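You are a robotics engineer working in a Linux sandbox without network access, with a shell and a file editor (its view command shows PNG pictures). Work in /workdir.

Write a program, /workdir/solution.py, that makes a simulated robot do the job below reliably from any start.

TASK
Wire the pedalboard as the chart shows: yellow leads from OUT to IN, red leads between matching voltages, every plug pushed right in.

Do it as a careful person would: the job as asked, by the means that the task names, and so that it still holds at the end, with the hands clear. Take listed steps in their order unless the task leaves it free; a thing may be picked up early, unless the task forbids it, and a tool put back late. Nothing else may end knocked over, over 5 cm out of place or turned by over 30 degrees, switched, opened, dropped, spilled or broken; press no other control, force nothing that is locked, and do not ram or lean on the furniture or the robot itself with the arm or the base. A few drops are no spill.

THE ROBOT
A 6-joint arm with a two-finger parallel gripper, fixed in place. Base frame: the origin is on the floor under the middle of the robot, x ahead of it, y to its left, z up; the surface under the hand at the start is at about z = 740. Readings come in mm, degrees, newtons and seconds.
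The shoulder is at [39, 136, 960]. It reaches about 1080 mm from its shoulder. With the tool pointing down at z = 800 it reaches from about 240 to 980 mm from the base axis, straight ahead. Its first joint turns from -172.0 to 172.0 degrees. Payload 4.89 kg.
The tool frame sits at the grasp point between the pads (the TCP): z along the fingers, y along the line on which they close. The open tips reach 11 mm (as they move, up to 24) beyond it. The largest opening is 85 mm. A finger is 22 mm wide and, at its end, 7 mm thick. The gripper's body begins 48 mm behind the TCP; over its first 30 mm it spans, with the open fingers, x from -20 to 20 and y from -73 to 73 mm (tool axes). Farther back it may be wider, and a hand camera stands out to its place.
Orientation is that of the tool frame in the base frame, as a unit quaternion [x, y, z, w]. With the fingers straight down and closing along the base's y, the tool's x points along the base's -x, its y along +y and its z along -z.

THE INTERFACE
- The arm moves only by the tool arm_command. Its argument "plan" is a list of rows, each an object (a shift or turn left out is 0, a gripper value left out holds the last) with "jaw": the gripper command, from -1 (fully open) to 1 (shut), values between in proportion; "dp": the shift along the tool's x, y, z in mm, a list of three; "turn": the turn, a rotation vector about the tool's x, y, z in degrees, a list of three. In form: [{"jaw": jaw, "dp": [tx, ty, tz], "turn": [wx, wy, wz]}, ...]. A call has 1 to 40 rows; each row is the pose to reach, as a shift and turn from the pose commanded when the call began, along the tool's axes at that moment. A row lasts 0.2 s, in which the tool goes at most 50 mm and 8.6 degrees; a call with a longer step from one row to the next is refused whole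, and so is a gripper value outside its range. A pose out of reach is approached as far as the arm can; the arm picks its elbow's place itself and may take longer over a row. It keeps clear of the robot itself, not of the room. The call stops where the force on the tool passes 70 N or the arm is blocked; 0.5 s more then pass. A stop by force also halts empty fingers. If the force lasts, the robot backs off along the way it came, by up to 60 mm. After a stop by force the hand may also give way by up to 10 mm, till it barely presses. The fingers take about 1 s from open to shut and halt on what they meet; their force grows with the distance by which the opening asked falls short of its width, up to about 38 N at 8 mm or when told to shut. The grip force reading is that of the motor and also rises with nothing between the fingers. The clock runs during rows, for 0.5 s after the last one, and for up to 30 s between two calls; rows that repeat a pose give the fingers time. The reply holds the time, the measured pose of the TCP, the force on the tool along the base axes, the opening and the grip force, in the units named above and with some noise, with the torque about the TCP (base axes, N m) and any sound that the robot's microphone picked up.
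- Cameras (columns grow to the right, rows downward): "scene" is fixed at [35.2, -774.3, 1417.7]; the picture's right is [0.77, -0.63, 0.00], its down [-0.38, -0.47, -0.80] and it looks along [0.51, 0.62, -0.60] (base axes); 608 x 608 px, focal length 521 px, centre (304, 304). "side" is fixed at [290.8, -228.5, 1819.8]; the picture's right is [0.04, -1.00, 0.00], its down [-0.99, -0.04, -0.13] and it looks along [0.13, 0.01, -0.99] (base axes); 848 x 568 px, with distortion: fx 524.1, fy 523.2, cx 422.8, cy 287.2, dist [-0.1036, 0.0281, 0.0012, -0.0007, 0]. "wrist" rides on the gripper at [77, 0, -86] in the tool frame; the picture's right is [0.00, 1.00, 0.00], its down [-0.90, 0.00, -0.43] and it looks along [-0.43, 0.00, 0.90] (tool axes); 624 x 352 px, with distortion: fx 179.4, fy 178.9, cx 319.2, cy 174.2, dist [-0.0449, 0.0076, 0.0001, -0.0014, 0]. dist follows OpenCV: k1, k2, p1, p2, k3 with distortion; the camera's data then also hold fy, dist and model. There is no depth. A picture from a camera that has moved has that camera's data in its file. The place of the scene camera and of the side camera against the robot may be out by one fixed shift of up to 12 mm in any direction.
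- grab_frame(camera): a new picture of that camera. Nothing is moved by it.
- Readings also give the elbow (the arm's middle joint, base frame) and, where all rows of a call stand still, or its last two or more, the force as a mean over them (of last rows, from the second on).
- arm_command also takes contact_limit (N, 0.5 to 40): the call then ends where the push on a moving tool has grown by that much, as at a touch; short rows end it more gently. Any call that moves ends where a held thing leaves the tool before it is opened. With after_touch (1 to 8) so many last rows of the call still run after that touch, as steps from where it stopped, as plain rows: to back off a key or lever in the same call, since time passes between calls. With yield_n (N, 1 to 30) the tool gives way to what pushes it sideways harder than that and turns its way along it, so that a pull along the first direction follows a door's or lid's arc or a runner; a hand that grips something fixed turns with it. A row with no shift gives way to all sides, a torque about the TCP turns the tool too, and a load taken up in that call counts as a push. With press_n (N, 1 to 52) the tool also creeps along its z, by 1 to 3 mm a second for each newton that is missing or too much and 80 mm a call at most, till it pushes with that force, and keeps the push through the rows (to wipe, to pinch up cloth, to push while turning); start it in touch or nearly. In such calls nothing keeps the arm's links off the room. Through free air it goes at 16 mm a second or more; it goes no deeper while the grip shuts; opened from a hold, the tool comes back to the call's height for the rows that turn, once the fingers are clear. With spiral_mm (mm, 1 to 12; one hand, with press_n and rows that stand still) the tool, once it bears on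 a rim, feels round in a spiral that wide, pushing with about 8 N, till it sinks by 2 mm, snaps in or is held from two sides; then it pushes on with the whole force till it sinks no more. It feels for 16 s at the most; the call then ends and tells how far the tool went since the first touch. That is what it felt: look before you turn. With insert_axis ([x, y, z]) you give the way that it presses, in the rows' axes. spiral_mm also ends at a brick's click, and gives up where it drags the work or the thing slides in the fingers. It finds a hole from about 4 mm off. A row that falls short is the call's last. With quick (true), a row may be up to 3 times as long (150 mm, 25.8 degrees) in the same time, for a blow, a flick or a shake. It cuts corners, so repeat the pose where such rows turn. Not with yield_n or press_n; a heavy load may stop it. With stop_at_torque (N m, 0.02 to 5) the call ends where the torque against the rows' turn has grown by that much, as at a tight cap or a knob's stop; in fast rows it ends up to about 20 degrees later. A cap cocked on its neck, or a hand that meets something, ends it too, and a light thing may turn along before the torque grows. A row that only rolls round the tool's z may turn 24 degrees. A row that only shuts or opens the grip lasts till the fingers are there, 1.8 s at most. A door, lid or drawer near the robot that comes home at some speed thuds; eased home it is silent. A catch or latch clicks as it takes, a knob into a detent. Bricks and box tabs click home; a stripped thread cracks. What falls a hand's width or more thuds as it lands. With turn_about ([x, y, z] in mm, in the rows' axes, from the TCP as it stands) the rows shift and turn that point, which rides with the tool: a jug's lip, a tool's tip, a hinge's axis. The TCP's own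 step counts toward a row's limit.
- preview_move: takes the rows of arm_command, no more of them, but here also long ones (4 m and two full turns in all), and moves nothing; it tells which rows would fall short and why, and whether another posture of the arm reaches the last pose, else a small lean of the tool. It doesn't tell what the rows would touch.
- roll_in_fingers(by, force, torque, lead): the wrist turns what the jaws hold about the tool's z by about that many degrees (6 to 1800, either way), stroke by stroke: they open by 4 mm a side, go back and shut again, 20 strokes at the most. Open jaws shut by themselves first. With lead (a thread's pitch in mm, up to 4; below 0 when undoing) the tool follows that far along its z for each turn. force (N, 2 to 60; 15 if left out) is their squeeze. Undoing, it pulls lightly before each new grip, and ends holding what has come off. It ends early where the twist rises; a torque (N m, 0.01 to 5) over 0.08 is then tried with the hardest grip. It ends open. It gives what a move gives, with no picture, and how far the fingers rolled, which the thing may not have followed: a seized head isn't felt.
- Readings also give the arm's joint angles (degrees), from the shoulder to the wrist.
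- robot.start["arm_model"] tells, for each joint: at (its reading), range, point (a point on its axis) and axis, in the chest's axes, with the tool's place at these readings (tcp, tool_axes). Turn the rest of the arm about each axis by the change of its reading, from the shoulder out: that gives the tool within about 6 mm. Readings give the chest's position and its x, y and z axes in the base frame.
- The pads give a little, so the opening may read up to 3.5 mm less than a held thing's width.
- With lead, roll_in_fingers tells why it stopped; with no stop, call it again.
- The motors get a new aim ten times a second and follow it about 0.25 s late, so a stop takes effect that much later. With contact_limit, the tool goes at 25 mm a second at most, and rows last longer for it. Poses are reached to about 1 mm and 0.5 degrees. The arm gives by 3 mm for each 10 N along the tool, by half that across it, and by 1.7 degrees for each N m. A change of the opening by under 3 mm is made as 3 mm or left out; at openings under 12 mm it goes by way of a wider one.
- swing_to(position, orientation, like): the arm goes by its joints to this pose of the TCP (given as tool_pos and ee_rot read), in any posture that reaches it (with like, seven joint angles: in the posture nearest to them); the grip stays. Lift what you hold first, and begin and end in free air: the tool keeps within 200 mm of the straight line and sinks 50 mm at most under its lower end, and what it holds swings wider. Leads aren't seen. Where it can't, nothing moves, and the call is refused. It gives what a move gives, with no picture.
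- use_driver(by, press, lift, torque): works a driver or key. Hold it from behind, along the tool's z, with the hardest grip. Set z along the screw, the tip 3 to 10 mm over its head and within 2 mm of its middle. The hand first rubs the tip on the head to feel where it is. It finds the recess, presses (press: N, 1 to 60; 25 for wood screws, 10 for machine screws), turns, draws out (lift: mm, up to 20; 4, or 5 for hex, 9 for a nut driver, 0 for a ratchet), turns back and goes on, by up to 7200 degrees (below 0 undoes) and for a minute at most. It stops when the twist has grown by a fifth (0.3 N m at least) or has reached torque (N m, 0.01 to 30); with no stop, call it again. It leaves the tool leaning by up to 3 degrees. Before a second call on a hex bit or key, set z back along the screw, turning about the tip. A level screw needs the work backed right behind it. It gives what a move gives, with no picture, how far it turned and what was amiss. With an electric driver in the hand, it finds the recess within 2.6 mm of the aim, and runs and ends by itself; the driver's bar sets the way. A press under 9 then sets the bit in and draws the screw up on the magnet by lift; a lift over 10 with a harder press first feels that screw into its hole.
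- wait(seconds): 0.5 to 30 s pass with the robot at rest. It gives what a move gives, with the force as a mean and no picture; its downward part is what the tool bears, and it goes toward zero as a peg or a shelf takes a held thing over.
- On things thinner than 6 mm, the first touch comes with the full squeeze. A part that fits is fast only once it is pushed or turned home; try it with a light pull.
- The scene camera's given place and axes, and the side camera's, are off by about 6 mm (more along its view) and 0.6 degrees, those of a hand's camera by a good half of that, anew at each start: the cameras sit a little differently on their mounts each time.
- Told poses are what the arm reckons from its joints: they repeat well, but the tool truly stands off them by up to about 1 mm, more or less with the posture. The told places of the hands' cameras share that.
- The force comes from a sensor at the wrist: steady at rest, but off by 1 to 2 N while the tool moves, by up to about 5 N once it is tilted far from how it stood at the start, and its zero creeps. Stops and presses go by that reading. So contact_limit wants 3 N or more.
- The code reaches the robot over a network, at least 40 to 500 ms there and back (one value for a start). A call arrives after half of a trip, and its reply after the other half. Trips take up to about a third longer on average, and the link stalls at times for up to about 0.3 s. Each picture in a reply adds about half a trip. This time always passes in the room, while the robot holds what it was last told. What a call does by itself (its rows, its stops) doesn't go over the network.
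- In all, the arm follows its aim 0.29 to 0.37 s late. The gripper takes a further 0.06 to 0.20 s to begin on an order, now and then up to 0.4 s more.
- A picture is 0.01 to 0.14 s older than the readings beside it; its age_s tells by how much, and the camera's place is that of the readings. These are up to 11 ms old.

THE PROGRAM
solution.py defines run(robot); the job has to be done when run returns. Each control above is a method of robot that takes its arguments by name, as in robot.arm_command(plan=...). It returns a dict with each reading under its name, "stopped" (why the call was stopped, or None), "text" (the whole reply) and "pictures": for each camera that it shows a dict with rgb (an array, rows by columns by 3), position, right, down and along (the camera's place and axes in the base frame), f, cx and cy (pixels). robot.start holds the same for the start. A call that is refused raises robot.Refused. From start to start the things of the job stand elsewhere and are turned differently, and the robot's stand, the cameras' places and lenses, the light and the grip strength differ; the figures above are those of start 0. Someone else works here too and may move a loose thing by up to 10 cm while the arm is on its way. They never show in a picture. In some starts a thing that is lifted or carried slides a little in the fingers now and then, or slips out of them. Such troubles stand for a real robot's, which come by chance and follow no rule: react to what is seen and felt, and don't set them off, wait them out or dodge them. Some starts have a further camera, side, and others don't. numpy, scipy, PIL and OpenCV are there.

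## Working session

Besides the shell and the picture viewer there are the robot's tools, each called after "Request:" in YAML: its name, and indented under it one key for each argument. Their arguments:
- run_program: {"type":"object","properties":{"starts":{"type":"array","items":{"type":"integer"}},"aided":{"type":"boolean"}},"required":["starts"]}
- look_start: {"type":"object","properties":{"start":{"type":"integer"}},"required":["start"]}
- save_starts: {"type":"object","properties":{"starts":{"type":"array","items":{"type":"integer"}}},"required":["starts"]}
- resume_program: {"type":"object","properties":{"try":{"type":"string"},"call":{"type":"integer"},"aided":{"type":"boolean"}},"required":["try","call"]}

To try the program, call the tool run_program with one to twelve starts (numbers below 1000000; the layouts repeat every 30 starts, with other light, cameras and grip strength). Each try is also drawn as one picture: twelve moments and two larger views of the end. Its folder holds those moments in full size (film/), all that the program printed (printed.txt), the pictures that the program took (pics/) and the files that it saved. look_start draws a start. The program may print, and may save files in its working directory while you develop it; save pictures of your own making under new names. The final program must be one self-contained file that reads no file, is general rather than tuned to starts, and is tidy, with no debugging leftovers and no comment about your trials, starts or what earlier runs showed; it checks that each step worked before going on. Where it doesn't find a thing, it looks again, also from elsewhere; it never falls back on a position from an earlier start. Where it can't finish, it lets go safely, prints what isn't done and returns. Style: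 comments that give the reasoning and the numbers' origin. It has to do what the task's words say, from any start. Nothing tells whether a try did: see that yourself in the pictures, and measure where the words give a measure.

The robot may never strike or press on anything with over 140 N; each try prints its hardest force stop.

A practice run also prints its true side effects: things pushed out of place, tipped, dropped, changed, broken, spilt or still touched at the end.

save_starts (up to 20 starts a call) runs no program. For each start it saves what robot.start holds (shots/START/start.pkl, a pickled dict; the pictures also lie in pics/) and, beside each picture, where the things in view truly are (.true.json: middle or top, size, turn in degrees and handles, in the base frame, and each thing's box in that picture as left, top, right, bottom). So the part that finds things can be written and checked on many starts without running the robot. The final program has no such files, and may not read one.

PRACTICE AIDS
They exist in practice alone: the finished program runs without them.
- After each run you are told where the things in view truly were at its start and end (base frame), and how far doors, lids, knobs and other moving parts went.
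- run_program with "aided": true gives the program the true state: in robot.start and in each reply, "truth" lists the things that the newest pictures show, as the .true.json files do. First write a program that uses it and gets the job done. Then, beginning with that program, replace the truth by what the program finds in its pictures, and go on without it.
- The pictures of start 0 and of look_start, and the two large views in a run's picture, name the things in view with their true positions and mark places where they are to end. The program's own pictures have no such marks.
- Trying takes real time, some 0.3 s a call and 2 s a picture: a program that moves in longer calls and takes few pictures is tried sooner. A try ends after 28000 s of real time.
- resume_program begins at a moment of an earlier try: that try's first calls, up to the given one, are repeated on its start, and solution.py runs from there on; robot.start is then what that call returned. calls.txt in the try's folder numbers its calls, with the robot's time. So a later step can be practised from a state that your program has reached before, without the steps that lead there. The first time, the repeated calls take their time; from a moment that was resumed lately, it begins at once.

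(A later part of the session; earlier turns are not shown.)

```bash
cd /workdir && sed -n 1,400p src/50_job.py
```

```text
# ---------------------------------------------------------------------------------------------
# Looking for things.
# ---------------------------------------------------------------------------------------------
# From 15 N on a cord drags the board. The force reading drifts by up to 5 N as the hand tilts.
TUG = 7.0               # N; the cord of a held plug has caught
SNAG = 12.0             # N; the hand has run into a cord


class Lookout:
    """Moves the arm about and finds the board and the plugs."""

    def __init__(self, robot):
        self.arm = Arm(robot)
        self.room = None
        self.held = None        # the plug between the fingers, in the tool frame
        self.started = set()    # sockets in which a plug was left standing, not yet right in
        self.loose = []         # the free plugs that were last seen on the table
        self.free_ends = {}     # socket of a lead that is half plugged in: where its other plug was left
        self.scans = []         # views of the table, the newest last
        self.put = None         # the plug that was last put down, and a bonus for taking it again

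    def check(self, whole):
        """After a move: it has to have run to its end, and the plug has to be held still."""
        if self.held and self.arm.width < 2 * self.held.kind.radius - 4:
            self.held = None
            raise Setback('the plug slipped out of the fingers')
        if not whole:
            raise Setback(f'a move ended early ({self.arm.reading["stopped"]})')

    def move(self, *poses, **options):
        self.check(self.arm.move(*poses, **options))

    def travel(self, goal, anchor=None, hang=0.0, skip=(), via=(), settle=1):
        self.arm.resync()
        start, load = self.arm.pose, self.held and Load(self.held, anchor, hang)
        corners = plan_route(self.room, start, goal, max(self.arm.opening, 12.0), load, skip, via)
        if not corners:
            raise Setback('no free route')
        # Each corner is given twice, for the arm to catch up; a hanging plug wants a gentle pace.
        way = [start, *[corner for corner in corners[:-1] for _ in range(2)], *[goal] * (1 + settle)]
        positions, rots = interpolate(way, 30.0 if self.held else 45.0)
        # Among loops of cord the hand feels its way.
        among = self.room.tangle(positions, rots) > 0
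        among |= np.append(self.room.tangle(*start) > 0, among[:-1])
        for rows in np.split(np.arange(len(among)), np.flatnonzero(np.diff(among)) + 1):
            if not among[rows[0]]:
                self.check(self.arm.follow(positions[rows], rots[rows]))
            elif not self.arm.follow(positions[rows], rots[rows], contact_limit=SNAG):
                self.retrace(way)
                raise Setback('the hand has run into a cord')

    def retrace(self, way):
        """From where the tool has stopped on a way, back to its beginning."""
        positions, rots = interpolate([way[0], *way], 20.0)
        here = np.argmin(np.linalg.norm(positions - self.arm.pose[0], axis=1)
                         + 50 * np.linalg.norm(rots - self.arm.pose[1], axis=(1, 2)))
        self.move(*list(zip(positions, rots))[here::-1], settle=1)

    def look_at(self, target, distance, wish, earlier=()):
        """The view that scores most by wish(sights), at least 25 degrees off the earlier views."""
        def score(sights):
            same = [sights @ unit(target - view.position) > np.cos(np.radians(25)) for view in earlier]
            return wish(sights) - 5.0 * np.sum(same, 0)

        pose = plan_view(self.room, target, distance, self.arm.opening, self.arm.pose, score)
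        if pose is None:
            raise Setback('no viewpoint')
        self.travel(pose)
        return self.arm.look()

    def look_down_at(self, target, distance, earlier=()):
        return self.look_at(target, distance, lambda sights: -3 * sights[:, 2], earlier)

    def look_across(self, plug, earlier):
        """A close view from the side that adds most to an earlier view of the plug."""
        before = unit(plug.middle - earlier.position)
        return self.look_at(plug.middle, 150.0, lambda sights: 1.5 * np.abs(np.cross(sights, plug.axis) @ before),
                            [earlier])

    def locate_board(self):
        """Finds the board and the chart, and calibrates the hand camera on the board's sockets."""
        arm = self.arm
        views = [arm.view(picture, camera) for camera, picture in arm.robot.start['pictures'].items()]
        lookouts = [(np.array([480.0, y, 1100.0]), hand_rotation(180.0, -20.0)) for y in (-100, 150, -350)]
        for lookout in lookouts:
            board, quality = find_board(views)
            if quality > 0.55:
                self.room = Room(board, find_chart(views, board)[0])
                close = []
                # From the front, the right, steeply and the left: u, v, distance, azimuth, pitch.
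                for u, v, distance, azimuth, pitch in ((0, 20, 230, 180, 10), (70, 10, 190, 115, 25),
                                                       (0, 10, 175, 180, -25), (-70, 10, 190, 245, 25)):
                    pose = viewpoint(board.to_base([u, v, 0]), distance, board.facing + azimuth, pitch)
                    with suppress(Setback):
                        self.travel(pose)
                        close.append(arm.look())
                board, correction, sightings, misfit = calibrate(close, board)
                log('CAL', board.origin.round(1), round(board.facing, 1), correction.round(1), sightings, round(misfit, 2))  # DEV
                if sightings >= 20 and misfit < 0.4:
                    self.room.board, arm.correction = board, correction
                    arm.gains = white_balance(close, board)
                    return
            arm.shift(max(1100.0 - arm.pose[0][2], 0.0) * UP)
            arm.move(lookout, settle=1)
            views = [arm.look(), arm.look('scene')]
        raise Setback('the pedalboard was not found')

    def relocate_board(self):
        """Follows a board that has been pushed, by the jacks at its two ends, which stay open."""
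        room, ends = self.room, ('ECHO OUT', 'FUZZ IN')
        views = [self.look_down_at(room.board.socket(name), 260.0) for name in ends]
        x, y, z = room.board.origin
        span = np.arange(-120.0, 121.0, 12.0)
        rough = find_pattern(views, board_pattern(), z, x + span, y + span, room.board.facing + span[::2] / 5)[0]
        names = [name for name in SOCKETS if name not in room.seated and name not in self.started]
        sightings = [(name, pixel, view) for view in views
                     for name, pixel in spot_sockets(view, rough, names, 8).items()]
        if not sightings or np.ptp([SOCKETS[name][0] for name, _, _ in sightings]) < 150:
            return

        def misfit(values):
            board = Frame([*values[:2], z], values[2])
            return np.concatenate([view.project(board.socket(name)) - pixel for name, pixel, view in sightings])

        x, y, facing = least_squares(misfit, [*rough.origin[:2], rough.facing], loss='soft_l1', f_scale=0.5).x
        board = Frame([x, y, z], facing)
        log('BOARD AT', (board.origin - room.board.origin).round(1), round(facing - room.board.facing, 2), len(sightings), (rough.origin - board.origin).round(1))  # DEV
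        if max(np.linalg.norm(board.socket(name) - room.board.socket(name)) for name in ends) > 1.5:
            room.board = board

    def scan_table(self, kind, u, v):
        """Looks down at this part of the table: {each plug that lies there: its views}."""
        board, height = self.room.board, kind.radius - BOARD_HEIGHT
        view = self.look_down_at(board.to_base([u, v, height]), 240.0)
        self.scans = [*self.scans[-7:], view]
        points = board.to_base(box_points((u - 190, v - 190, height), (u + 190, v + 190, height), 2.5))
        points = points[self.room.distance(points) > 3]
        plugs = [plug for plug in find_plugs([view], kind, points, True) if self.in_plain_sight(view, plug)]
        log('SCAN', kind.colour, round(u), round(v), [show(self.room, p) for p in plugs])  # DEV
        return {plug: [view] for plug in plugs}

    def in_plain_sight(self, view, plug):
        """False for what is seen on the board or the chart, and only seems to lie on the table."""
        line = plug.middle + np.linspace(0.03, 0.9, 40)[:, None] * (view.position - plug.middle)
        return self.room.distance(line).min() > 0

    def scan_board(self, kind, u, v):
        """The same for a part of the board, where a plug may lie or lean any way, so it takes two views."""
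        room, views = self.room, []
        for _ in range(2):
            views.append(self.look_down_at(room.board.to_base([u, v, 10]), 235.0, views))
        points = room.board.to_base(box_points((u - 120, v - 120, -58), (u + 120, v + 120, 60), 3.5))
        points = points[blob_response(views, kind, points) > 0.2]
        plugs = [plug for plug in find_plugs(views, kind, points[room.distance(points) > 3], False, 4)
                 if room.distance(plug.middle[None])[0] > 2]
        log('BOARD', kind.colour, round(u), round(v), [show(room, p) for p in plugs])  # DEV
        return {plug: views for plug in plugs}

    def scan(self, kind, u, v):
        return (self.scan_board if abs(u) < 215 and abs(v) < 110 else self.scan_table)(kind, u, v)

    def find_lead(self, kind, name, count):
        """Of count leads that are not plugged in anywhere, the plug that is easiest to take to
        this socket, and its views."""
        side = 1 if kind is YELLOW else -1
        places = [(side * 340, -40), (side * 340, 130), (side * 520, 30), (side * 130, 0), (-side * 130, 0), (0, 0),
                  (side * 110, -170), (-side * 110, -170), (side * 150, 200), (-side * 150, 200),
                  (-side * 340, -40), (-side * 340, 130)]
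        known = [plug.middle for plug in self.loose if plug.kind is kind]
        if known:
            places.insert(0, tuple(self.room.board.to_local(np.mean(known, 0))[:2]))
        found = {}
        for index, place in enumerate(places):
            with suppress(Setback):
                found.update({plug: views for plug, views in self.scan(kind, *place).items() if plug.quality > 0.65
                              and all(apart(plug, other) for other in [*found, *self.free_ends.values()])})
            if len(found) >= 2 * count or (found and index):
                self.loose, choices = list(found), {}
                for plug, views in found.items():
                    grasp = plan_grasp(self.room, plug, name, self.others(plug), views)
                    # The rearmost red ones go first, which clears the table where free ends are laid.
                    rear = 0.03 * self.room.board.to_local(plug.middle)[1] * (kind is RED)
                    if grasp:
                        choices[plug] = grasp.score + 25 * min(plug.quality, 1.0) + rear + 50 * grasp.direct
                if choices and self.put:
                    last, bonus = self.put
                    nearest = min(found, key=lambda plug: np.linalg.norm(plug.middle - last.middle))
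                    if nearest in choices and np.linalg.norm(nearest.middle - last.middle) < 25:
                        choices[nearest] += bonus
                if choices:
                    plug = max(choices, key=choices.get)
                    return plug, found[plug]
        raise Setback(f'no free {kind.colour} lead was found')

    def find_free_end(self, first, second):
        """The other plug of the lead that is in the first socket, and its views."""
        room, kind = self.room, self.room.seated[first]
        guess = self.free_ends.get(first) or room.plug_in(second, kind).moved(20 * UP)
        anchor = room.plug_in(first, kind).tail
        u, v = SOCKETS[first]
        around = [(u, 0), (u - 90, 30), (u + 90, 30), (np.copysign(300, u), 0), (u, 190), (u, -170)]
        for place in [room.board.to_local(guess.middle)[:2], *around]:
            found = {}
            with suppress(Setback):
                found = self.scan(kind, *place)

            def doubt(plug):
                # Leads that haven't been used lie where they lay, their two plugs side by side.
                old = any(not apart(plug, other) and plug.axis @ other.axis > 0.9 for other in self.loose)
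                paired = any(abs(np.linalg.norm(plug.middle - other.middle) - 42) < 6 and plug.axis @ other.axis > 0.97
                             for other in found)
                return (min(np.linalg.norm(plug.middle - guess.middle), 100) + 20 * (1 - plug.axis @ guess.axis)
                        + 150 * old + 70 * paired + 150 * max(0.8 - plug.quality, 0))

            near = [plug for plug in found if np.linalg.norm(plug.tail - anchor) < kind.cord and doubt(plug) < 150]
            if near:
                plug = self.free_ends[first] = min(near, key=doubt)
                self.loose = [other for other in found if other is not plug] or self.loose
                return plug, found[plug]
        raise Setback(f'the free end of the lead in {first} was not found')

    def others(self, plug):
        return [other for other in self.loose if apart(plug, other)]

    def refit(self, views, plug, reach):
        """The plug as all these views show it; taken to lie flat where it nearly does."""
        found = find_plugs(views, plug.kind, plug.middle + box_points([-reach] * 3, [reach] * 3, 2.0), False, 1)
        fitted = max([fit_free(views, plug), *found], key=lambda p: p.quality)
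        if fitted.quality < 0.55 or np.linalg.norm(fitted.middle - plug.middle) > 2 * reach:
            log('LOST', show(self.room, plug), show(self.room, fitted))  # DEV
            raise Setback('the plug is not where it was')
        flat = self.room.table + plug.kind.radius
        log('FIT', len(views), show(self.room, fitted))  # DEV
        if fitted.middle[2] < flat + 1.5 and abs(fitted.axis[2]) < 0.06:
            level = Plug(plug.kind, np.append(fitted.middle[:2], flat), unit(fitted.axis * (1, 1, 0)))
            fitted = fit_lying(views, level)
        return fitted


# ---------------------------------------------------------------------------------------------
# Handling plugs.
# ---------------------------------------------------------------------------------------------
PECKS = ((0, 0), (2.5, 0), (-2.5, 0), (0, 2.2), (0, -2.2), (5, 0), (-5, 0))     # a hole takes a pin 1.5 mm off
STIFFNESS = 2.9         # N for each mm that the arm is asked past a contact
GRIP_PUSH = 18.0        # N; from about 21 N on a barrel slides through the pads
MOST_PUSH = 55.0        # N; a push fit takes 45 N at most
LEANS = (0.0, 6.0, -6.0, 12.0, -12.0)       # of a patch plug that stands loose in its jack
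PROUD = 3.0             # plugs that have snapped home look up to 2.2 mm higher than flush


class Handler(Lookout):
    """Takes plugs, puts them down and plugs them in."""

    def ease_to(self, pose):
        """The last few mm to a pose close to something hard. At speed a touch would be a blow."""
        if not self.arm.move(pose, step=5.0, settle=1, contact_limit=8.0):
            if np.linalg.norm(self.arm.measured[0] - pose[0]) > 3.0:
                raise Setback('something is in the way')

    def pick(self, plug, views, name, wish=None, skip=()):
        """Takes a plug that these views show, after measuring it from close by.

        Returns where it was, and whether it is held in a way that it can be put into this socket.
        """
        arm, room = self.arm, self.room
        arm.opening = work_opening(plug.kind)
        if len(views) < 2 and plug.middle[2] < room.table + 20:
            views = [*views, self.look_across(plug, views[0])]
            plug = self.refit(views, plug, 8.0)
        grasp = plan_grasp(room, plug, name, self.others(plug), views, wish, skip)
        if grasp:
            self.travel(shifted(grasp.pose, grasp.approach), skip=skip)
            views = [*views, arm.look()]
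            plug = self.refit(views, plug, 5.0)
            grasp = plan_grasp(room, plug, name, self.others(plug), views, azimuth_of(grasp.pose[1][:, 0]), skip)
        if not grasp:
            raise Setback('no room to take the plug')
        self.shut_on(plug, grasp, skip)
        self.loose = self.others(plug)
        return plug, grasp.direct

    def shut_on(self, plug, grasp, skip):
        arm, kind = self.arm, plug.kind
        log('GRASP', round(grasp.score, 1), hand_angles(*grasp.pose).round(), np.degrees(np.arccos(plug.axis @ grasp.pose[1][:, 2])).round(), grasp.direct, true_miss(self, plug))  # DEV
        if np.linalg.norm(grasp.pose[0] + grasp.approach - arm.pose[0]) > 10:
            self.travel(shifted(grasp.pose, grasp.approach), skip=skip)
        arm.resync()
        self.move(shifted(grasp.pose, grasp.approach / 3), step=20.0)
        self.ease_to(grasp.pose)
        held, arm.tare = plug.to_tool(arm.measured), arm.force
        arm.grip(0.0)
        if abs(arm.width - 2 * kind.radius) > 1.5:
            raise Setback(f'the fingers shut to {arm.width:.0f} mm')
        # The pads have centred the plug and turned it into their plane.
        self.held = Plug(kind, held.middle * (1, 0, 1), unit(held.axis * (1, 0, 1)))

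    def let_go(self):
        """Opens the fingers a little, and rises clear of what they held."""
        self.held = None
        self.arm.grip(work_opening(YELLOW))
        self.arm.move(shifted(self.arm.pose, 20 * UP), step=20.0)
        self.arm.move(shifted(self.arm.pose, 10 * UP - 25 * self.arm.pose[1][:, 2]))

    def carry_lead(self, goal, settle):
        """Lifts a whole lead by the plug that is held until it hangs free, then takes it to the goal."""
        room, hang = self.room, self.held.kind.hang
        here = self.arm.pose[0]
        beneath = room.board.origin[2] if room.board_distance(np.append(here[:2], 790.0)) < 20 else room.table
        via = [np.append(here[:2], max(here[2], beneath + hang + 45))]
        sides = np.sign(room.board.to_local([here, goal[0]])[:, 0])
        if self.held.kind is RED and sides[0] != sides[1]:
            # To the far side it goes in front of the sockets, where nothing stands high.
            via += [room.board.to_base([230 * side, -60, hang + 50]) for side in sides]
        self.travel(goal, hang=hang, via=via, settle=settle)

    def put_down(self, name, bonus):
        """Lays the lead that is held where it is easy to take to this socket. The bonus counts for
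        taking it by the same plug again."""
        way = plan_put_down(self.room, self.held, name, self.arm.pose[0], self.loose, self.scans)
        if way is None:
            raise Setback('no room to put the lead down')
        self.carry_lead(way[0], 3)
        self.move(way[1], step=15.0)
        self.ease_to(way[2])
        self.loose.append(self.held.to_base(self.arm.measured))
        self.put = self.loose[-1], bonus
        log('PUT', show(self.room, self.loose[-1]))  # DEV
        self.let_go()

    def check_hold(self):
        """Follows a plug that has slid along in the fingers. Returns the view."""
        view = self.arm.look()
        offset = axial_offset(view, self.held.to_base(self.arm.measured))
        log('HOLD', offset, in_hand(self))  # DEV
        if offset is None:
            raise Setback('the plug sits askew in the fingers')
        self.held = self.held.moved(offset * self.held.axis)
        return view

    def lean_at(self, name, wish, spread=75):
        lean = plan_lean(self.room, self.held, name, wish, spread)
        if lean is None:
            raise Setback(f'no room for the hand at {name}')
        return lean.azimuth

    def over(self, name, lean, height):
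        """The pose with the held plug's pin this high over a socket."""
        return upright_pose(self.held, self.room.board.socket(name) + (self.held.kind.pin + height) * UP, lean)

    def pin_offset(self, name):
        """From a socket's mouth to the tip of the held plug, by the arm's readings."""
        return self.held.to_base(self.arm.measured).tip - self.room.board.socket(name)

    def standing_in(self, view, name, kind, tilts=(0.0,)):
        """The plug that stands in this socket, right in or not, if the view shows one. One that is
        only started may lean to the side a little: tilts are the angles to try."""
        home, mouth = self.room.plug_in(name, kind), self.room.board.socket(name)
        across = unit(np.cross(UP, view.position - mouth))
        for tilt in np.radians(tilts):
            axis = np.sin(tilt) * across - np.cos(tilt) * UP
            plug = Plug(kind, mouth - kind.barrel / 2 * axis, axis)
            offset = axial_offset(view, plug, kind.pin + 4)
            if offset is not None:
                plug = plug.moved(offset * axis)
                fitted = fit_plug([view], plug, across[None], across[None])
                log('STANDING', name, round(np.degrees(tilt)), offset, ((fitted.tip - plug.tip) @ across).round(1), round(fitted.quality, 2), true_miss(self, plug))  # DEV
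                if offset > -0.88 * kind.pin and np.linalg.norm(fitted.tip - plug.tip) < 3:
                    return home.moved(-offset * UP)
        return None

    def find_hole(self, name, lean):
        """Starts the pin in its socket. On the rim it doesn't sink under a second, harder push.

        Then it tries next to that, first along the hand's lean, where the pads don't centre a plug.
        It is lifted for each try, as dragging it would turn it in the fingers.
        """
        arm = self.arm
        arm.resync()
        for along, aside in PECKS:
            off = along * heading(lean) + aside * heading(lean + 90.0)
            hover, touch, push = (shifted(self.over(name, lean, height), off) for height in (HOVER, -3.0, -7.0))
            arm.tare, arm.snapped = arm.force, False
            self.move(hover, touch, step=8.0, settle=1)
            before = arm.measured[0][2]
            self.move(push, step=8.0, settle=1)
            log('PROBE', along, aside, round(before - arm.measured[0][2], 1), self.pin_offset(name).round(1), arm.load.round(1))  # DEV
            if before - arm.measured[0][2] > 0.6:
                return
            self.move(hover, step=8.0, settle=2)
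            self.check_hold()
        raise Setback(f'the pin did not find {name}')

    def push_down(self, most, longest):
        """Pushes in steps of at most longest, until the plug snaps home or bears the most force."""
        arm, start = self.arm, self.arm.measured[0][2]
        for _ in range(30):
            missing = (GRIP_PUSH if arm.snapped else most) - arm.load[2]
            if missing < 3 or start - arm.measured[0][2] > YELLOW.pin:
                break
            # A side load jams the pin, so the hand gives way to it: the arm takes 7 N for a mm.
```

```bash
cd /workdir && sed -n 400,760p src/50_job.py; cat src/dev.py; cat dl.py
```

```text
            # A side load jams the pin, so the hand gives way to it: the arm takes 7 N for a mm.
            step = arm.load * (1, 1, 0) / 7 - min(missing / STIFFNESS + 1, longest) * UP
            self.move(shifted(arm.pose, step), settle=2)
            log('PUSH', round(start - arm.measured[0][2], 1), arm.load.round(1), arm.snapped)  # DEV
        self.move(shifted(arm.pose, max(arm.load[2], 0.0) / STIFFNESS * UP), settle=1)

    def push_in(self, name):
        """Pushes in the held plug, whose pin is started in this socket, and lets go."""
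        arm, kind = self.arm, self.held.kind
        self.push_down(GRIP_PUSH, 8.0)
        if not arm.snapped:
            self.check_hold()
            if self.pin_offset(name)[2] > -2.0:
                self.move(shifted(arm.pose, 4 * HOVER * UP))
                raise Setback(f'the plug does not enter {name}')
        felt = self.room.plug_in(name, kind).moved((self.pin_offset(name)[2] + kind.pin) * UP)
        self.held = None
        self.started.add(name)
        arm.grip(2 * kind.radius + 8)
        arm.resync()
        self.confirm(name, felt)

    def plug_in(self, name, lean):
        """From over a socket: puts the held plug right in and lets go."""
        self.find_hole(name, lean)
        self.push_in(name)

    def push_standing(self, name, kind):
        """Pushes in a plug that was left standing in this socket, if it is still there."""
        arm, room, skip = self.arm, self.room, (name,)
        arm.opening = work_opening(kind)
        plug = room.plug_in(name, kind).moved(0.75 * kind.pin * UP)
        grasp = plan_grasp(room, plug, name, [], [], room.board.facing + 180.0, skip)
        if not grasp:
            raise Setback(f'no room to take the plug in {name}')
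        self.travel(shifted(grasp.pose, grasp.approach), skip=skip)
        standing = self.standing_in(arm.look(), name, kind, LEANS)
        if not standing:
            self.started.remove(name)
            return
        self.shut_on(standing, grasp._replace(pose=shifted(grasp.pose, standing.middle - plug.middle)), skip)
        arm.snapped = False
        self.push_in(name)

    def confirm(self, name, felt):
        """With the open fingers round a plug that was pushed in: sees that it is right in. Where a
        cord hides it, the place at which the fingers last felt it has to do."""
        arm, home, rot = self.arm, self.room.plug_in(name, felt.kind), self.arm.pose[1]
        # With the pads beside the boot, the camera sees all of the barrel.
        beside_boot = (home.tail - 2 * UP - rot @ (PAD, 0, TIP), rot)
        for attempt in range(4):
            self.move(beside_boot, step=20.0, turn=5.0, settle=1)
            plug = self.standing_in(arm.look(), name, home.kind) or felt
            right_in = plug and (plug.middle - home.middle)[2] < PROUD and (arm.snapped or attempt > 0)
            if right_in or not plug or attempt == 3:
                break
            felt = self.press_home(plug)
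        self.move(shifted(arm.pose, 10 * UP - 45 * rot[:, 2]))
        if not right_in:
            raise Setback(f'the plug is not home in {name}')
        self.started.remove(name)
        self.room.seated[name] = home.kind

    def press_home(self, plug):
        """Shut on the boot, the fingers bear on the barrel's shoulder, and can push with any force.

        They lean just enough for the cord to pass the palm, with their lower corners on the axis.
        Returns the plug as they leave it; None if they found no boot.
        """
        arm, opening, felt = self.arm, self.arm.opening, None
        rot, corner = hand_rotation(hand_angles(*arm.pose)[0], -20.0), (PAD - 1, 0, TIP)
        shoulder = plug.tail - plug.kind.boot * UP
        self.move((shoulder + 3 * UP - rot @ corner, rot), step=10.0, turn=5.0, settle=2)
        arm.tare, arm.snapped = arm.force, False
        arm.grip(0.0)
        log('PRESS', arm.width)  # DEV
        if 4.5 < arm.width < 10:        # on the boot, not on the cord or the barrel
            self.push_down(MOST_PUSH, 4.0)
            felt = plug.moved((arm.measured[0] + rot @ corner - shoulder)[2] * UP)
            log('FELT', round(felt.face[2] - self.room.board.origin[2], 1))  # DEV
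        arm.grip(opening)
        return felt


# ---------------------------------------------------------------------------------------------
# The job.
# ---------------------------------------------------------------------------------------------
ROUNDS, TRIES = 2, 6
PATIENCE = 3600.0       # s; the job takes a third of this
LOOSE = PROUD + 1.5     # from farther off, a plug's height is measured less well


class Job(Handler):
    def take_lead(self, kind, name, count):
        """Takes a plug of a free lead, after laying the lead nearer if it is out of easy reach."""
        for _ in range(3):
            if self.pick(*self.find_lead(kind, name, count), name)[1]:
                self.put = None
                return
            self.put_down(name, 15.0)
        raise Setback(f'no {kind.colour} plug can be taken the right way round')

    def lead_along(self, way, first, name, lean):
        """Takes a lead's second plug along a way to its socket and plugs it in, or else takes it back."""
        try:
            for pose in way[1:]:        # leg by leg, as the force reading drifts with the hand's tilt
                self.move(pose, step=20.0, contact_limit=TUG)
            self.move(way[-1], settle=2)
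            self.check_hold()
            self.plug_in(name, lean)
        except Setback:
            if self.held:
                self.retrace([shifted(way[0], 3 * UP), *way[1:]])
                self.free_ends[first] = self.held.to_base(self.arm.measured)
                self.let_go()
            raise

    # ----------------------------------------------------------------------------- patch leads
    def find_partner(self, view):
        """The other plug of the patch lead that is held upright. It hangs beside it, pin down."""
        held, rot = self.held.to_base(self.arm.measured), self.arm.measured[1]
        places = grid(np.arange(-80, 81, 2.5), np.arange(-110, 16, 2.5))
        places = places[np.abs(places[:, 0]) > 17]
        points = held.middle - 8 * unit(rot[:, 0] * (1, 1, 0)) + places[:, :1] * rot[:, 1] + places[:, 1:] * UP
        points = points[np.argsort(-blob_response([view], YELLOW, points))[:150]]
        tilts = np.radians(np.arange(-40, 41, 8))[:, None]
        middles, tried = np.broadcast_arrays(points[:, None], np.sin(tilts) * rot[:, 1] - np.cos(tilts) * UP)
        scores = plug_quality([view], YELLOW, middles, tried)
        best = np.unravel_index(np.argmax(scores), scores.shape)
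        partner = fit_plug([view], Plug(YELLOW, middles[best], tried[best]), np.eye(3), rot[:, 1][None], 0.1)
        if partner.quality < 0.55:
            log('NO PARTNER', show(self.room, partner))  # DEV
            return None
        partner = fit_hanging(view, partner)
        log('PARTNER', ((partner.tip - held.tip) @ self.room.board.rot).round(), show(self.room, partner), true_miss(self, partner))  # DEV
        return partner

    def see_partner(self):
        partner = self.find_partner(self.check_hold())
        if partner is None:
            raise Setback("the lead's other plug is not in sight")
        return partner

    def start_patch(self, pair):
        """Lets the hanging plug of a patch lead drop into its socket, then plugs in the one held.

        Set down anywhere else, the stiff cord would push it over, often in between two pedals.
        """
        arm, room, board = self.arm, self.room, self.room.board
        middle = (board.socket(pair[0]) + board.socket(pair[1])) / 2
        front = board.facing + 180.0
        self.carry_lead(upright_pose(self.held, middle + 145 * UP, self.lean_at(pair[0], front)), 4)
        partner = self.see_partner().to_tool(arm.measured)
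        side = np.sign(arm.measured[1] @ partner.middle @ board.u)
        name, other = pair if side > 0 else pair[::-1]
        lean = self.lean_at(name, front - 10 * side)
        socket, aim = board.socket(other), board.socket(other) + 15 * UP
        for _ in range(8):
            rot = self.over(name, lean, 0.0)[1]
            above = (aim - rot @ partner.tip, rot)
            for _ in range(5):
                # It follows a hop better than a small step. Its swing takes ten rows to die away.
                self.move(shifted(above, 15 * UP), above, step=15.0, settle=10)
                partner = self.see_partner()
                error, partner = aim - partner.tip, partner.to_tool(arm.measured)
                if np.linalg.norm(error[:2]) < 1.3:
                    break
                above = shifted(above, error)
            self.move(shifted(arm.pose, (error[2] - 35) * UP), step=18.0, settle=3)
            view = arm.look()
            landed = self.find_partner(view)
            hover = self.over(name, lean, HOVER)
            self.move((np.append(hover[0][:2], arm.pose[0][2]), hover[1]), hover, step=8.0, settle=10)
            if self.standing_in(self.check_hold(), other, YELLOW, LEANS):
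                self.started.add(other)
                self.plug_in(name, lean)
                return
            if landed:      # its tip was on the pedal, which tells its distance better than its size
                sight = landed.tip - view.position
                miss = view.position + sight * (socket[2] - view.position[2]) / sight[2] - socket
                log('MISS', (miss @ board.rot).round(1))  # DEV
                aim = aim - miss * min(0.8, 4.0 / np.linalg.norm(miss))
            self.move(shifted(arm.pose, 75 * UP), step=15.0)
        raise Setback(f'the hanging plug did not drop into {other}')

    def finish_patch(self, first, name):
        """For a second plug that has not stayed in its jack."""
        arm, room, board = self.arm, self.room, self.room.board
        front = board.facing + 180.0
        plug, direct = self.pick(*self.find_free_end(first, name), name, front, (name,))
        lean = self.lean_at(name, front)
        lifted = shifted(arm.pose, max(board.origin[2] + 2 * HOVER - plug.tip[2], 5.0) * UP)
        corners = plan_route(room, lifted, self.over(name, lean, HOVER), 14.0,
                             Load(self.held, room.plug_in(first, YELLOW).tail), (name,))
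        if not direct or not corners:
            raise Setback('no way from the free end to its socket')
        self.lead_along([arm.pose, lifted, *corners], first, name, lean)

    # ----------------------------------------------------------------------------- power leads
    def start_feed(self, name, second):
        """Plugs in the held end of a power lead, and on the way lays the other on the table.

        Left to hang, that end would drop between the pedals and the pack, out of the fingers' reach.
        """
        plan = plan_laying(self.room, name, second, self.loose, self.scans[-2:], self.held)
        if plan is None:
            raise Setback('no room to lay a free end')
        laid, lean, way = plan
        log('LAY', show(self.room, laid))  # DEV
        self.carry_lead(way[0], 4)
        self.move(*way[1:], step=20.0, settle=2)
        self.check_hold()
        self.free_ends[name] = laid
        self.plug_in(name, lean)

    def finish_feed(self, first, name):
        """Plugs in the free end. If it can't be taken the right way as it lies, it is turned first."""
        arm, room, board = self.arm, self.room, self.room.board
        anchor = room.plug_in(first, RED).tail
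        for _ in range(3):
            plug, direct = self.pick(*self.find_free_end(first, name), name)
            lifted = shifted(arm.pose, 60 * UP + 15 * unit((anchor - plug.tail) * (1, 1, 0)))
            lean = direct and plan_lean(room, self.held, name, azimuth_of(board.socket(name) - anchor), 75)
            corners = lean and plan_carry(room, lifted, self.over(name, lean.azimuth, HOVER), Load(self.held, anchor))
            if corners:
                self.lead_along([arm.pose, lifted, *corners], first, name, lean.azimuth)
                return
            lifted = shifted(arm.pose, 30 * UP)
            way = plan_turning(room, first, name, self.loose, self.scans[-2:], self.held, lifted)
            if way is None:
                break
            for pose in [lifted, *way[:-1]]:
                self.move(pose, step=20.0, contact_limit=TUG)
            self.ease_to(way[-1])
            self.free_ends[first] = self.held.to_base(arm.measured)
            log('TURNED', show(room, self.free_ends[first]))  # DEV
            self.let_go()
        raise Setback('the free end cannot be taken the right way round')

    # ----------------------------------------------------------------------------- the whole
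    def missing(self, pairs=PATCHES + FEEDS):
        return [pair for pair in pairs if not all(name in self.room.seated for name in pair)]

    def wire(self, kind, pair):
        """Does what is left to do for one pair of sockets."""
        seated = self.room.seated
        self.arm.opening = work_opening(kind)
        if not any(name in seated or name in self.started for name in pair):
            self.free_ends.pop(pair[0], None)
            self.take_lead(kind, pair[0], len(self.missing(PATCHES if kind is YELLOW else FEEDS)))
            if kind is YELLOW:
                self.start_patch(pair)
            else:
                self.start_feed(*pair)
        for name in pair:
            if name in self.started:
                self.push_standing(name, kind)
        first, second = sorted(pair, key=lambda name: name not in seated)
        if first not in seated:
            raise Setback('the lead has come out again')
        if second not in seated:
            (self.finish_patch if kind is YELLOW else self.finish_feed)(first, second)
        self.free_ends.pop(first, None)

    def recover(self, pair):
        """After a setback: empties the hand, lifts it clear and sees whether the board has moved."""
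        if self.held and not any(name in self.room.seated for name in pair):
            self.started -= set(pair)
            with suppress(Setback):
                # By its other plug, a lead that hung badly may hang well.
                self.put_down(pair[0], -70.0)
        with suppress(Setback):
            if self.arm.opening < work_opening(RED):
                self.let_go()
            self.relocate_board()

    def heights(self, view):
        """How far above their home the plugs stand that this view shows well: {socket: mm}."""
        found = {}
        for name, kind in self.room.seated.items():
            home = self.room.plug_in(name, kind)
            sight = home.middle - view.position
            plug = np.linalg.norm(sight) < 250 and unit(sight)[2] > -0.88 and self.standing_in(view, name, kind)
            if plug:
                found[name] = (plug.middle - home.middle)[2]
        return found

    def inspect(self):
        """Looks at all plugs again, as a pull on a cord may have loosened one since it went in."""
        room, lowest = self.room, {}
        for name in list(room.seated):
            # From the free side of its row, and slanted enough to show its height.
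            toward, views = unit(room.board.v * (-1 if name in OUTLETS else 1) - 1.2 * UP), []
            for _ in range(2):
                if lowest.get(name, np.inf) > LOOSE:
                    with suppress(Setback):
                        views.append(self.look_at(room.board.socket(name) + 25 * UP, 210.0,
                                                  lambda sights: 4 * sights @ toward, views))
                        for other, height in self.heights(views[-1]).items():
                            lowest[other] = min(height, lowest.get(other, np.inf))
            log('INSPECT', name, lowest.get(name), len(views))  # DEV
            if lowest.get(name, 0.0) > LOOSE:
                self.started.add(name)
                del room.seated[name]
            elif name not in lowest and views and all(spot_sockets(view, room.board, [name], 2) for view in views):
                barrel = room.board.socket(name) + np.linspace(6, 22, 5)[:, None] * UP
                if clutter(views, barrel).mean() < 0.5:
                    del room.seated[name]

    def wire_all(self):
        for _ in range(ROUNDS):
            for pair in self.missing():
                for _ in range(TRIES):
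                    if self.arm.reading['time'] > PATIENCE:
                        return
                    try:
                        self.wire(YELLOW if pair in PATCHES else RED, pair)
                        break
                    except Setback as setback:
                        log('SETBACK', pair, setback)  # DEV
                        print(pair[0], setback)  # DEV
                        self.arm.look()  # DEV
                        self.recover(pair)
            self.inspect()
            if not self.missing():
                return

    def withdraw(self):
        """Takes the empty hand up and away from the work."""
        try:
            self.travel((self.room.board.to_base([0, -120, 260]), hand_rotation(180.0, 0.0)))
        except Setback:
            self.arm.shift(max(self.room.board.origin[2] + 200 - self.arm.pose[0][2], 0.0) * UP)


def run(robot):
    job = Job(robot)
    try:
        job.locate_board()
    except Setback as setback:
        print(f'Nothing is wired: {setback}.')
        return
    job.wire_all()
    job.withdraw()
    job.arm.look()  # DEV
    for first, second in job.missing():
        print(f'Not done: the lead between {first} and {second}.')
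    if not job.missing():
        print('All seven leads are plugged in.')
import pickle as _pk, time as _tm
_KEPT=[0]; _T=[_tm.time(),_tm.process_time()]
_LOG=[None]
def log(*a):
    if _LOG[0] is None: _LOG[0]=open('log.txt','a',buffering=1)
    print(*a,file=_LOG[0])
_STD=('time','tool_pos','ee_rot','ft_force','torque','gripper_width','gripper_force','joint angles','elbow','chest position','chest axes',"joints allow a turn about the tool's z of",'mean force')
def trace(arm,n,options):
    L=arm.reading; extra=[l[:150] for l in L['text'].split('\n') if l.split(':')[0] not in _STD+('stops so far',)]
    o={k:(np.round(v,2).tolist() if not isinstance(v,bool) else v) for k,v in options.items() if k!='insert_axis'}
    now=[_tm.time(),_tm.process_time()]
    log('   t%.0f (%.1f/%.1f) %dr'%(L['time'],now[0]-_T[0],now[1]-_T[1],n),o or '','p',L['tool_pos'],'F',arm.force.round(1).tolist(),'w',L['gripper_width'],'e%.1f/%.2f'%(np.linalg.norm(arm.measured[0]-arm.pose[0]),np.degrees(Rotation.from_matrix(arm.measured[1].T@arm.pose[1]).magnitude())),extra or '')
    _T[:]=now
def keep(arm,picture,camera):
    _KEPT[0]+=1
    d={k:v for k,v in picture.items() if k!='rgb'}
    d['jpg']=cv2.imencode('.png',picture['rgb'])[1]
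    d.update(camera=camera,correction=arm.correction,gains=arm.gains,tool=arm.measured,width=arm.width,time=arm.reading['time'],truth=getattr(arm,'truth',None))
    _pk.dump(d,open('k%03d.pkl'%_KEPT[0],'wb')); log('   k%03d'%_KEPT[0],camera)

def show(room,p):
    m=room.board.to_local(p.middle); a=p.axis@room.board.rot
    return '(%.0f %.0f %.1f az%.0f el%.0f q%.2f)'%(*m,np.degrees(np.arctan2(-a[0],a[1]))%360,np.degrees(np.arcsin(a[2])),p.quality)

def _true(job,p):
    T=[t for t in (getattr(job.arm,'truth',None) or []) if t['name'].startswith(p.kind.colour) and t['name'].endswith('plug')]
    c=p.middle+p.axis*(10 if p.kind is YELLOW else 0)
    T=[t for t in T if np.linalg.norm(t['centre']-c)<25]
    return (min(T,key=lambda t:np.linalg.norm(t['centre']-c)),c) if T else (None,c)
def in_hand(job):
    t,c=_true(job,job.held.to_base(job.arm.measured)); r=job.arm.measured[1]
    return '' if t is None else 'true: out %.1f up %.1f tilt %d'%((t['centre']-c)@unit(r[:,0]*(1,1,0)),(t['centre']-c)[2],t['tilt'])
def true_miss(job,p):
    t,c=_true(job,p)
    return '' if t is None else 'err %s at %s tilt %d'%(((c-t['centre'])@job.room.board.rot).round(1),job.room.board.to_local(t['centre']).round(),t['tilt'])
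import glob,pickle,sys
exec(''.join(open(f).read() for f in sorted(glob.glob('/workdir/src/[0-9]*.py'))))
def log(*a): print(*a)
def rundir(n):
    n=str(n).split('_'); return glob.glob('/workdir/runs/%03d_start%s'%(int(n[0]),n[1] if len(n)>1 else '*'))[0]
def kept(n,k,corr=None):
    d=pickle.load(open(rundir(n)+'/k%03d.pkl'%k,'rb')); d['rgb']=cv2.imdecode(d['jpg'],1)
    w=d['camera']=='wrist'
    v=View(d,(d['tool'],d['width']) if w else None,(d['correction'] if corr is None else corr) if w else np.zeros(6),d.get('gains',1.0) if w else 1.0); v.d=d; return v
def save(ims,cols,name='a',sc=1):
    ims=[cv2.resize(np.clip(i,0,255).astype(np.uint8),None,fx=sc,fy=sc,interpolation=cv2.INTER_CUBIC if sc>=1 else cv2.INTER_AREA) for i in ims]
    while len(ims)%cols: ims.append(ims[0]*0)
    out=np.vstack([np.hstack(ims[i:i+cols]) for i in range(0,len(ims),cols)])
    cv2.imwrite(f'/workdir/v/{name}.jpg',out[...,::-1] if out.ndim==3 else out,[1,90]); print(out.shape)
def show(room,p):
    m=room.board.to_local(p.middle); a=p.axis@room.board.rot
    return '(%.0f %.0f %.1f az%.0f el%.0f q%.2f)'%(*m,np.degrees(np.arctan2(-a[0],a[1]))%360,np.degrees(np.arcsin(a[2])),p.quality)
import re
def room_of(n,seated=()):
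    t=open(rundir(n)+'/log.txt').read(); m=re.search(r'CAL \[(.*?)\] (\S+)',t)
    B=pickle.load(open('/workdir/boards.pkl','rb')); s=int(str(n).split('_')[1])%30
    room=Room(Frame([float(x) for x in m[1].split()],float(m[2])),Frame(*B[s][2:]))
    for nm in seated: room.seated[nm]=YELLOW if any(nm in p for p in PATCHES) else RED
    return room
def upto(nm):
    a=[x for p in PATCHES+FEEDS for x in p]; return a[:a.index(nm)]
def plug_at(room,kind,u,v,z,az,el=0):
    return Plug(kind,room.board.to_base([u,v,z]),heading(room.board.facing+az)*np.cos(np.radians(el))+np.sin(np.radians(el))*UP)
def why(room,start,goal,opening=24.,load=None):
    for nm,p in (('start',start),('goal',goal)):
        po=Posture(*p); print(' ',nm,room.board.to_local(p[0]).round(),p[0].round(),hand_angles(*p).round(),'span %.0f roll %.0f pan %.0f'%(po.span,po.roll,po.pan),np.round(room.clearance(*p,opening),0))
    r=plan_route(room,start,goal,opening,load); print('  route',r and len(r))
def job_at(room,pose,opening=24.):
    class A: pass
    j=Job.__new__(Job); j.room=room; j.arm=A(); j.arm.opening=opening; j.arm.pose=pose; j.arm.resync=lambda:None; j.arm.look=lambda:None; j.held=None; j.loose=[]; j.scans=[]
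    j.move=lambda *a,**k:None
    j.slow=0
    def follow(p,r,**o):
        j.slow+=len(p)*bool(o); j.arm.pose=(p[-1],r[-1]); return True
    j.arm.follow=follow; j.arm.width=13.; j.put=None
    return j
true_miss=lambda *a:''
```

```bash
cd /workdir && cat t8.py; echo ------; cat t15.py; echo ------; cat t23.py; echo ------; cat t27.py; echo -----; cat ed.py build.sh mkres.py d_res.py
```

```text
# offline: fetch + carry feasibility
exec(open('dl.py').read())
import time
B=pickle.load(open('boards.pkl','rb')); L=pickle.load(open('leads.pkl','rb'))
class A: pass
def nominal(kind,angle):
    p=Plug(kind,np.array([600.,0,750]),np.array([1.,0,0])); return p.to_tool(grasp_pose(p,UP,angle,kind.radius-.7))
for s in range(int(sys.argv[1]),30,2):
    o,f,co,cf=B[s]; o=o.copy(); o[2]=805.5; room=Room(Frame(o,f),Frame(co,cf)); b=room.board; out=[]
    j=Job.__new__(Job); j.room=room; j.arm=A(); j.arm.opening=0; j.arm.resync=lambda:None; j.move=lambda *a,**k:None
    for pair in (L[s] if len(sys.argv)>2 else []):
        P=[Plug(YELLOW if c=='yellow' else RED,m,a) for c,m,a in pair]
        G=[(plan_grasp(room,p,"18V" if p.kind is RED else "ECHO IN",[q for q in P if q is not p],[]),p) for p in P]; G=[g for g in G if g[0]]
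        if not G: out.append('NOGRASP'); continue
        g,p=max(G,key=lambda g:g[0].score+50*g[0].direct); j.held=p.to_tool(g.pose); j.arm.pose=g.pose
        try:
            if not g.direct:
                t=time.time(); way=plan_put_down(room,j.held,"18V" if p.kind is RED else "ECHO IN",g.pose[0],[],[]); j.carry_lead(way[0],1)
                out.append('F%s%s %.0fs'%(hand_angles(*g.pose)[:2].round(),show(room,j.held.to_base(way[-1])),time.time()-t))
            elif p.kind is YELLOW:
                for pr in PATCHES[::2]: j.carry_lead(upright_pose(j.held,(b.socket(pr[0])+b.socket(pr[1]))/2+115*UP,plan_lean(room,j.held,pr[0],f+180,75)[1]),1)
        except Setback as e: out.append(str(e))
    for p in PATCHES:
        for n in p: room.seated[n]=YELLOW
    for first,second in FEEDS:
        laid=plan_laying(room,first,second,[],[],nominal(RED,36)); g=plan_grasp(room,laid,second,[],[]); room.seated[first]=RED
        held=laid.to_tool(g.pose); anchor=room.plug_in(first,RED).tail
        lean=plan_lean(room,held,second,azimuth_of(b.socket(second)-anchor),75)[1]
        r=plan_carry(room,shifted(g.pose,60*UP-15*laid.axis),upright_pose(held,b.socket(second)+14*UP,lean),Load(held,anchor))
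        out.append('L%d a%d %d/%d/%d |'%((azimuth_of(laid.axis)-f)%360,90-hand_angles(*g.pose)[1]+.5,b.to_local(r[0][0])[2],hand_angles(*r[0])[1].round(),wrap(lean-azimuth_of(b.socket(second)-anchor))) if r else 'X'); room.seated[second]=RED
    print(s,' '.join(out),flush=True)
------
# offline: random lying plugs: view -> across -> grasp -> carry
exec(open('dl.py').read())
import time
B=pickle.load(open('boards.pkl','rb')); rng=np.random.default_rng(int(sys.argv[1])); bad={}
class V: pass
for it in range(int(sys.argv[2])):
    s=rng.integers(30); o,f,co,cf=B[s]; o=o.copy(); o[2]=805.5; room=Room(Frame(o,f),Frame(co,cf)); b=room.board
    kind=RED if rng.random()<.65 else YELLOW; pair=(FEEDS if kind is RED else PATCHES)[rng.integers(4 if kind is RED else 3)]
    for nm in upto(pair[0]): room.seated[nm]=YELLOW if any(nm in p for p in PATCHES) else RED
    side=-1 if kind is RED else 1
    p=plug_at(room,kind,side*rng.uniform(250,400),rng.uniform(-170,260 if kind is RED else 110),kind.radius-65.5,(270 if kind is RED else 90)+rng.uniform(-35,35))
    if room.distance(p.middle[None])[0]<60: continue
    j=job_at(room,(b.to_base([0,-60,200]),hand_rotation(180.,0.)),work_opening(kind))
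    def move(*poses,**k): j.arm.pose=poses[-1]
    j.move=move
    def look():
        v=V(); v.position=j.arm.pose[0]+j.arm.pose[1]@CAMERA; return v
    j.arm.look=look; st='down'
    try:
        v=j.look_down_at(p.middle,240.); st='across'; j.look_across(p,v); st='grasp'
        g=plan_grasp(room,p,pair[0],[],[])
        if not g: raise Setback('nograsp')
        j.travel(shifted(g.pose,g.approach)); j.arm.pose=g.pose; j.held=p.to_tool(g.pose); j.arm.opening=0
        if not g.direct:
            st='fetch'; way=plan_put_down(room,j.held,pair[0],g.pose[0],[],[]); j.carry_lead(way[0],1)
        elif kind is YELLOW:
            st='carry'; j.carry_lead(upright_pose(j.held,(b.socket(pair[0])+b.socket(pair[1]))/2+145*UP,j.lean_at(pair[0],f+180)),1)
        else:
            st='lay'; laid=plan_laying(room,*pair,[],[],j.held)
            if not laid: raise Setback('nolay')
            lean=j.lean_at(pair[0],azimuth_of(-laid.axis),60); way=plan_drag(room,j.held,laid,j.over(pair[0],lean,HOVER))
            if not way: raise Setback('nodrag')
            st='carry'; j.carry_lead(way[0],1)
        bad['ok']=bad.get('ok',0)+1
    except Setback as e:
        print(s,pair[0],st,e,show(room,p),'r%.0f'%np.linalg.norm((p.middle-SHOULDER)[:2]), '' if st in('down','across') or not g else hand_angles(*g.pose).round(),flush=True)
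print(bad)
------
exec(open('dl.py').read())
B=pickle.load(open('boards.pkl','rb')); print(B[14])
vs=[kept('22_74',k,np.zeros(6)) for k in (1,2,3,4)]
import os
print(os.listdir(rundir('22_74')), os.listdir(rundir('22_74')+'/pics')[:12])
for ks in ((5,6),(11,12)):
    b,q=find_board([kept('22_74',k,np.zeros(6)) for k in ks]); print(b.origin,b.facing,q)
x,y,z=b.origin
span=np.arange(-48,49,12.)
r,q=find_pattern(vs,board_pattern(),z,x+span,y+span,b.facing+span/6); print(r.origin,r.facing,q)
c=calibrate(vs,r); print(c[0].origin,c[0].facing,c[1:])
------
exec(open('dl.py').read())
log=lambda *a:None
data=[]
for d in sorted(glob.glob('runs/021_start*')+glob.glob('runs/022_start*')):
    run='%d_%s'%(int(d[5:8]),d.split('start')[1])
    if run=='22_74': continue
    L=open(d+'/log.txt').read().split('\n'); k=0; g=0
    for i,l in enumerate(L):
        if l.startswith('SCAN red'): break
        m=re.match(r'   k(\d+)',l)
        if m: k=int(m[1])
        m=re.match(r'GRASP (\S+) \[(.*?)\] (\S+)',l)
        if m: ang=float(m[3]); score=float(m[1]); g+=1; n=0
        m=re.match(r'HOLD (\S+) true: out (\S+) up (\S+) tilt (\d+)',l)
        if m and score<20 and m[1]!='None':
            n+=1
            if n<=6: data.append((run,k,g,ang,score,int(m[4]),L[i+1].split()[0]))
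pickle.dump(data,open('holds.pkl','wb')); print(len(data))
def face_offset(view,plug):
    half=plug.kind.barrel/2; frame=axes(plug.axis,view.position-plug.face)
    offs=np.arange(-6,6.01,0.25)
    local=grid((plug.kind.radius*0.95,),(-2,0,2),offs+half).reshape(3,-1,3)
    pr=(sample(view.rgb,view.project(plug.middle+local@frame.T))*view.gains).mean(0)
    s=np.minimum(pr[:,0],pr[:,1])-pr[:,2]; g=pr[:,1]-pr[:,2]
    c=(np.minimum(pr[:,0],pr[:,1])-pr[:,2])/(pr.max(1)+12)
    i=np.argmax(g[:-6]-g[6:])+3
    w=np.maximum(g[:-1]-g[1:],0)[max(i-6,0):i+6]; o=(offs[:-1]+.125)[max(i-6,0):i+6]
    return (w*o).sum()/w.sum()
def tip_offset(view,plug):
    frame=axes(plug.axis,view.position-plug.tip); offs=np.arange(-16,14.01,0.25)
    def strip(ys): return sample(view.rgb,view.project(plug.tip+grid((0,),ys,offs).reshape(len(ys),-1,3)@frame.T))
    side=strip((-5.5,5.5)); mid=strip((-2,-1,0,1,2))
    bg=side[0]+np.linspace(3.5,7.5,5)[:,None,None]/11*(side[1]-side[0])
    dif=np.linalg.norm(mid-bg,axis=-1).mean(0)
    sc=[dif[i-20:i].mean()-dif[i:i+16].mean() for i in range(20,len(offs)-16)]
    i=int(np.argmax(sc))+20
    return offs[i],dif[i-20:i].mean(),dif[i:i+16].mean()
from collections import defaultdict
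G=defaultdict(list)
for run,k,g,ang,score,tilt,nxt in data:
    v=kept(run,k); p0=Plug(YELLOW,np.zeros(3),np.array([1.,0,0])); held=p0.to_tool(grasp_pose(p0,UP,ang,5.6))
    p=held.to_base(v.d['tool']); o=axial_offset(v,p)
    if o is None: continue
    p=p.moved(o*p.axis); t=tip_offset(v,p)
    G[run,g,ang].append((tilt,face_offset(v,p),t[0],t[2]/t[1]))
for key,r in sorted(G.items(),key=lambda kv:kv[1][0][0])[::-1][:26]+sorted(G.items(),key=lambda kv:kv[1][0][0])[:30:3]:
    r=np.array(r); print(key[0],int(key[2]),'t%d'%r[0,0],'face',r[:,1].round(1),'tip',' '.join('%.1f%s'%(a,'?' if b>0.45 else '') for a,b in r[:,2:]))
-----
def sub(f,a,b,n=1):
    f='src/'+f; s=open(f).read(); assert s.count(a)>=1,(f,a); open(f,'w').write(s.replace(a,b,n))
def between(f,a,b,new):
    f='src/'+f; s=open(f).read(); i=s.index(a); j=s.index(b,i) if b else len(s); open(f,'w').write(s[:i]+new+s[j:])
H,B,P,M,L,A,J='00_head.py','10_board.py','20_plugs.py','30_model.py','35_plan.py','40_arm.py','50_job.py'
#!/bin/bash
# build.sh [driver]  : dev build ; build.sh final : without DEV lines
cd /workdir
if [ "$1" = final ]; then cat src/[0-9]*.py | grep -v '# DEV$' > solution.py
else cat src/[0-9]*.py src/dev.py $1 > solution.py; fi
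python3 -m py_compile solution.py
# mkres.py RUN_START : prelude for resumed drivers (board, camera, chart from the run's first pictures)
exec(open('/workdir/dl.py').read())
r=sys.argv[1]; s=int(r.split('_')[1])%30
o,f,co,cf=pickle.load(open('boards.pkl','rb'))[s]
V=[kept(r,k) for k in (1,2,3,4)]; b,corr,n,e=calibrate(V,Frame(o,f)); g=white_balance(V,b)
print(f'''
def resumed(robot):
    job=Job(robot); job.room=Room(Frame({b.origin.tolist()},{b.facing}),Frame({co.tolist()},{cf}))
    job.arm.correction=np.array({corr.tolist()}); job.arm.gains=np.array({g.tolist()},np.float32)
    job.arm.opening=0.0 if job.arm.width<16 else job.arm.width
    return job
def nominal(kind,angle):
    p=Plug(kind,np.array([600.,0,750]),np.array([1.,0,0])); return p.to_tool(grasp_pose(p,UP,angle,kind.radius-.7))
''')

def resumed(robot):
    job=Job(robot); job.room=Room(Frame([745.010028014847, -155.886690732015, 805.7608901528281],2.3612254710765725),Frame([916.6666666666666, -377.3333333333333, 740.0],-6.666666666666666))
    job.arm.correction=np.array([5.97399837012722, 4.2686291458743355, -1.4436111940615404, 0.27630226376448735, -0.11451352025999967, 0.31191514681438537]); job.arm.gains=np.array([1.0681722164154053, 1.0, 0.9662449359893799],np.float32)
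    job.arm.opening=0.0 if job.arm.width<16 else job.arm.width
    return job
def nominal(kind,angle):
    p=Plug(kind,np.array([600.,0,750]),np.array([1.,0,0])); return p.to_tool(grasp_pose(p,UP,angle,kind.radius-.7))

def run(robot):
    job=resumed(robot); arm=job.arm; room=job.room; board=b=room.board; job.held=nominal(RED,42)
    room.seated={'ECHO IN':YELLOW,'TREMOLO OUT':YELLOW,'DRIVE OUT':YELLOW,'15V':RED,'TREMOLO DC':RED,'ECHO DC':RED,'12V':RED,'FUZZ DC':RED}
    first,name='FUZZ DC','9V'; anchor=room.plug_in(first,RED).tail
    lean = plan_lean(room, job.held, name, azimuth_of(board.socket(name) - anchor))[1]
    via = [board.to_base([SOCKETS[socket][0], 60, 175]) for socket in (first, name)]
    goal=job.over(name,lean,HOVER)
    corners=plan_route(room,arm.pose,goal,12.0,Load(job.held,anchor,0.0),(),via)
    P,R=interpolate([arm.pose,*[c for c in corners[:-1] for _ in range(2)],goal],30.0,8.0)
    log(len(P),[(b.to_local(c[0]).round(),hand_angles(*c).round()) for c in corners])
    arm.look('scene')
    for i in range(0,len(P),4):
        arm.command(P[i:i+4],R[i:i+4]); arm.look('scene'); arm.look()
    print('.')
```

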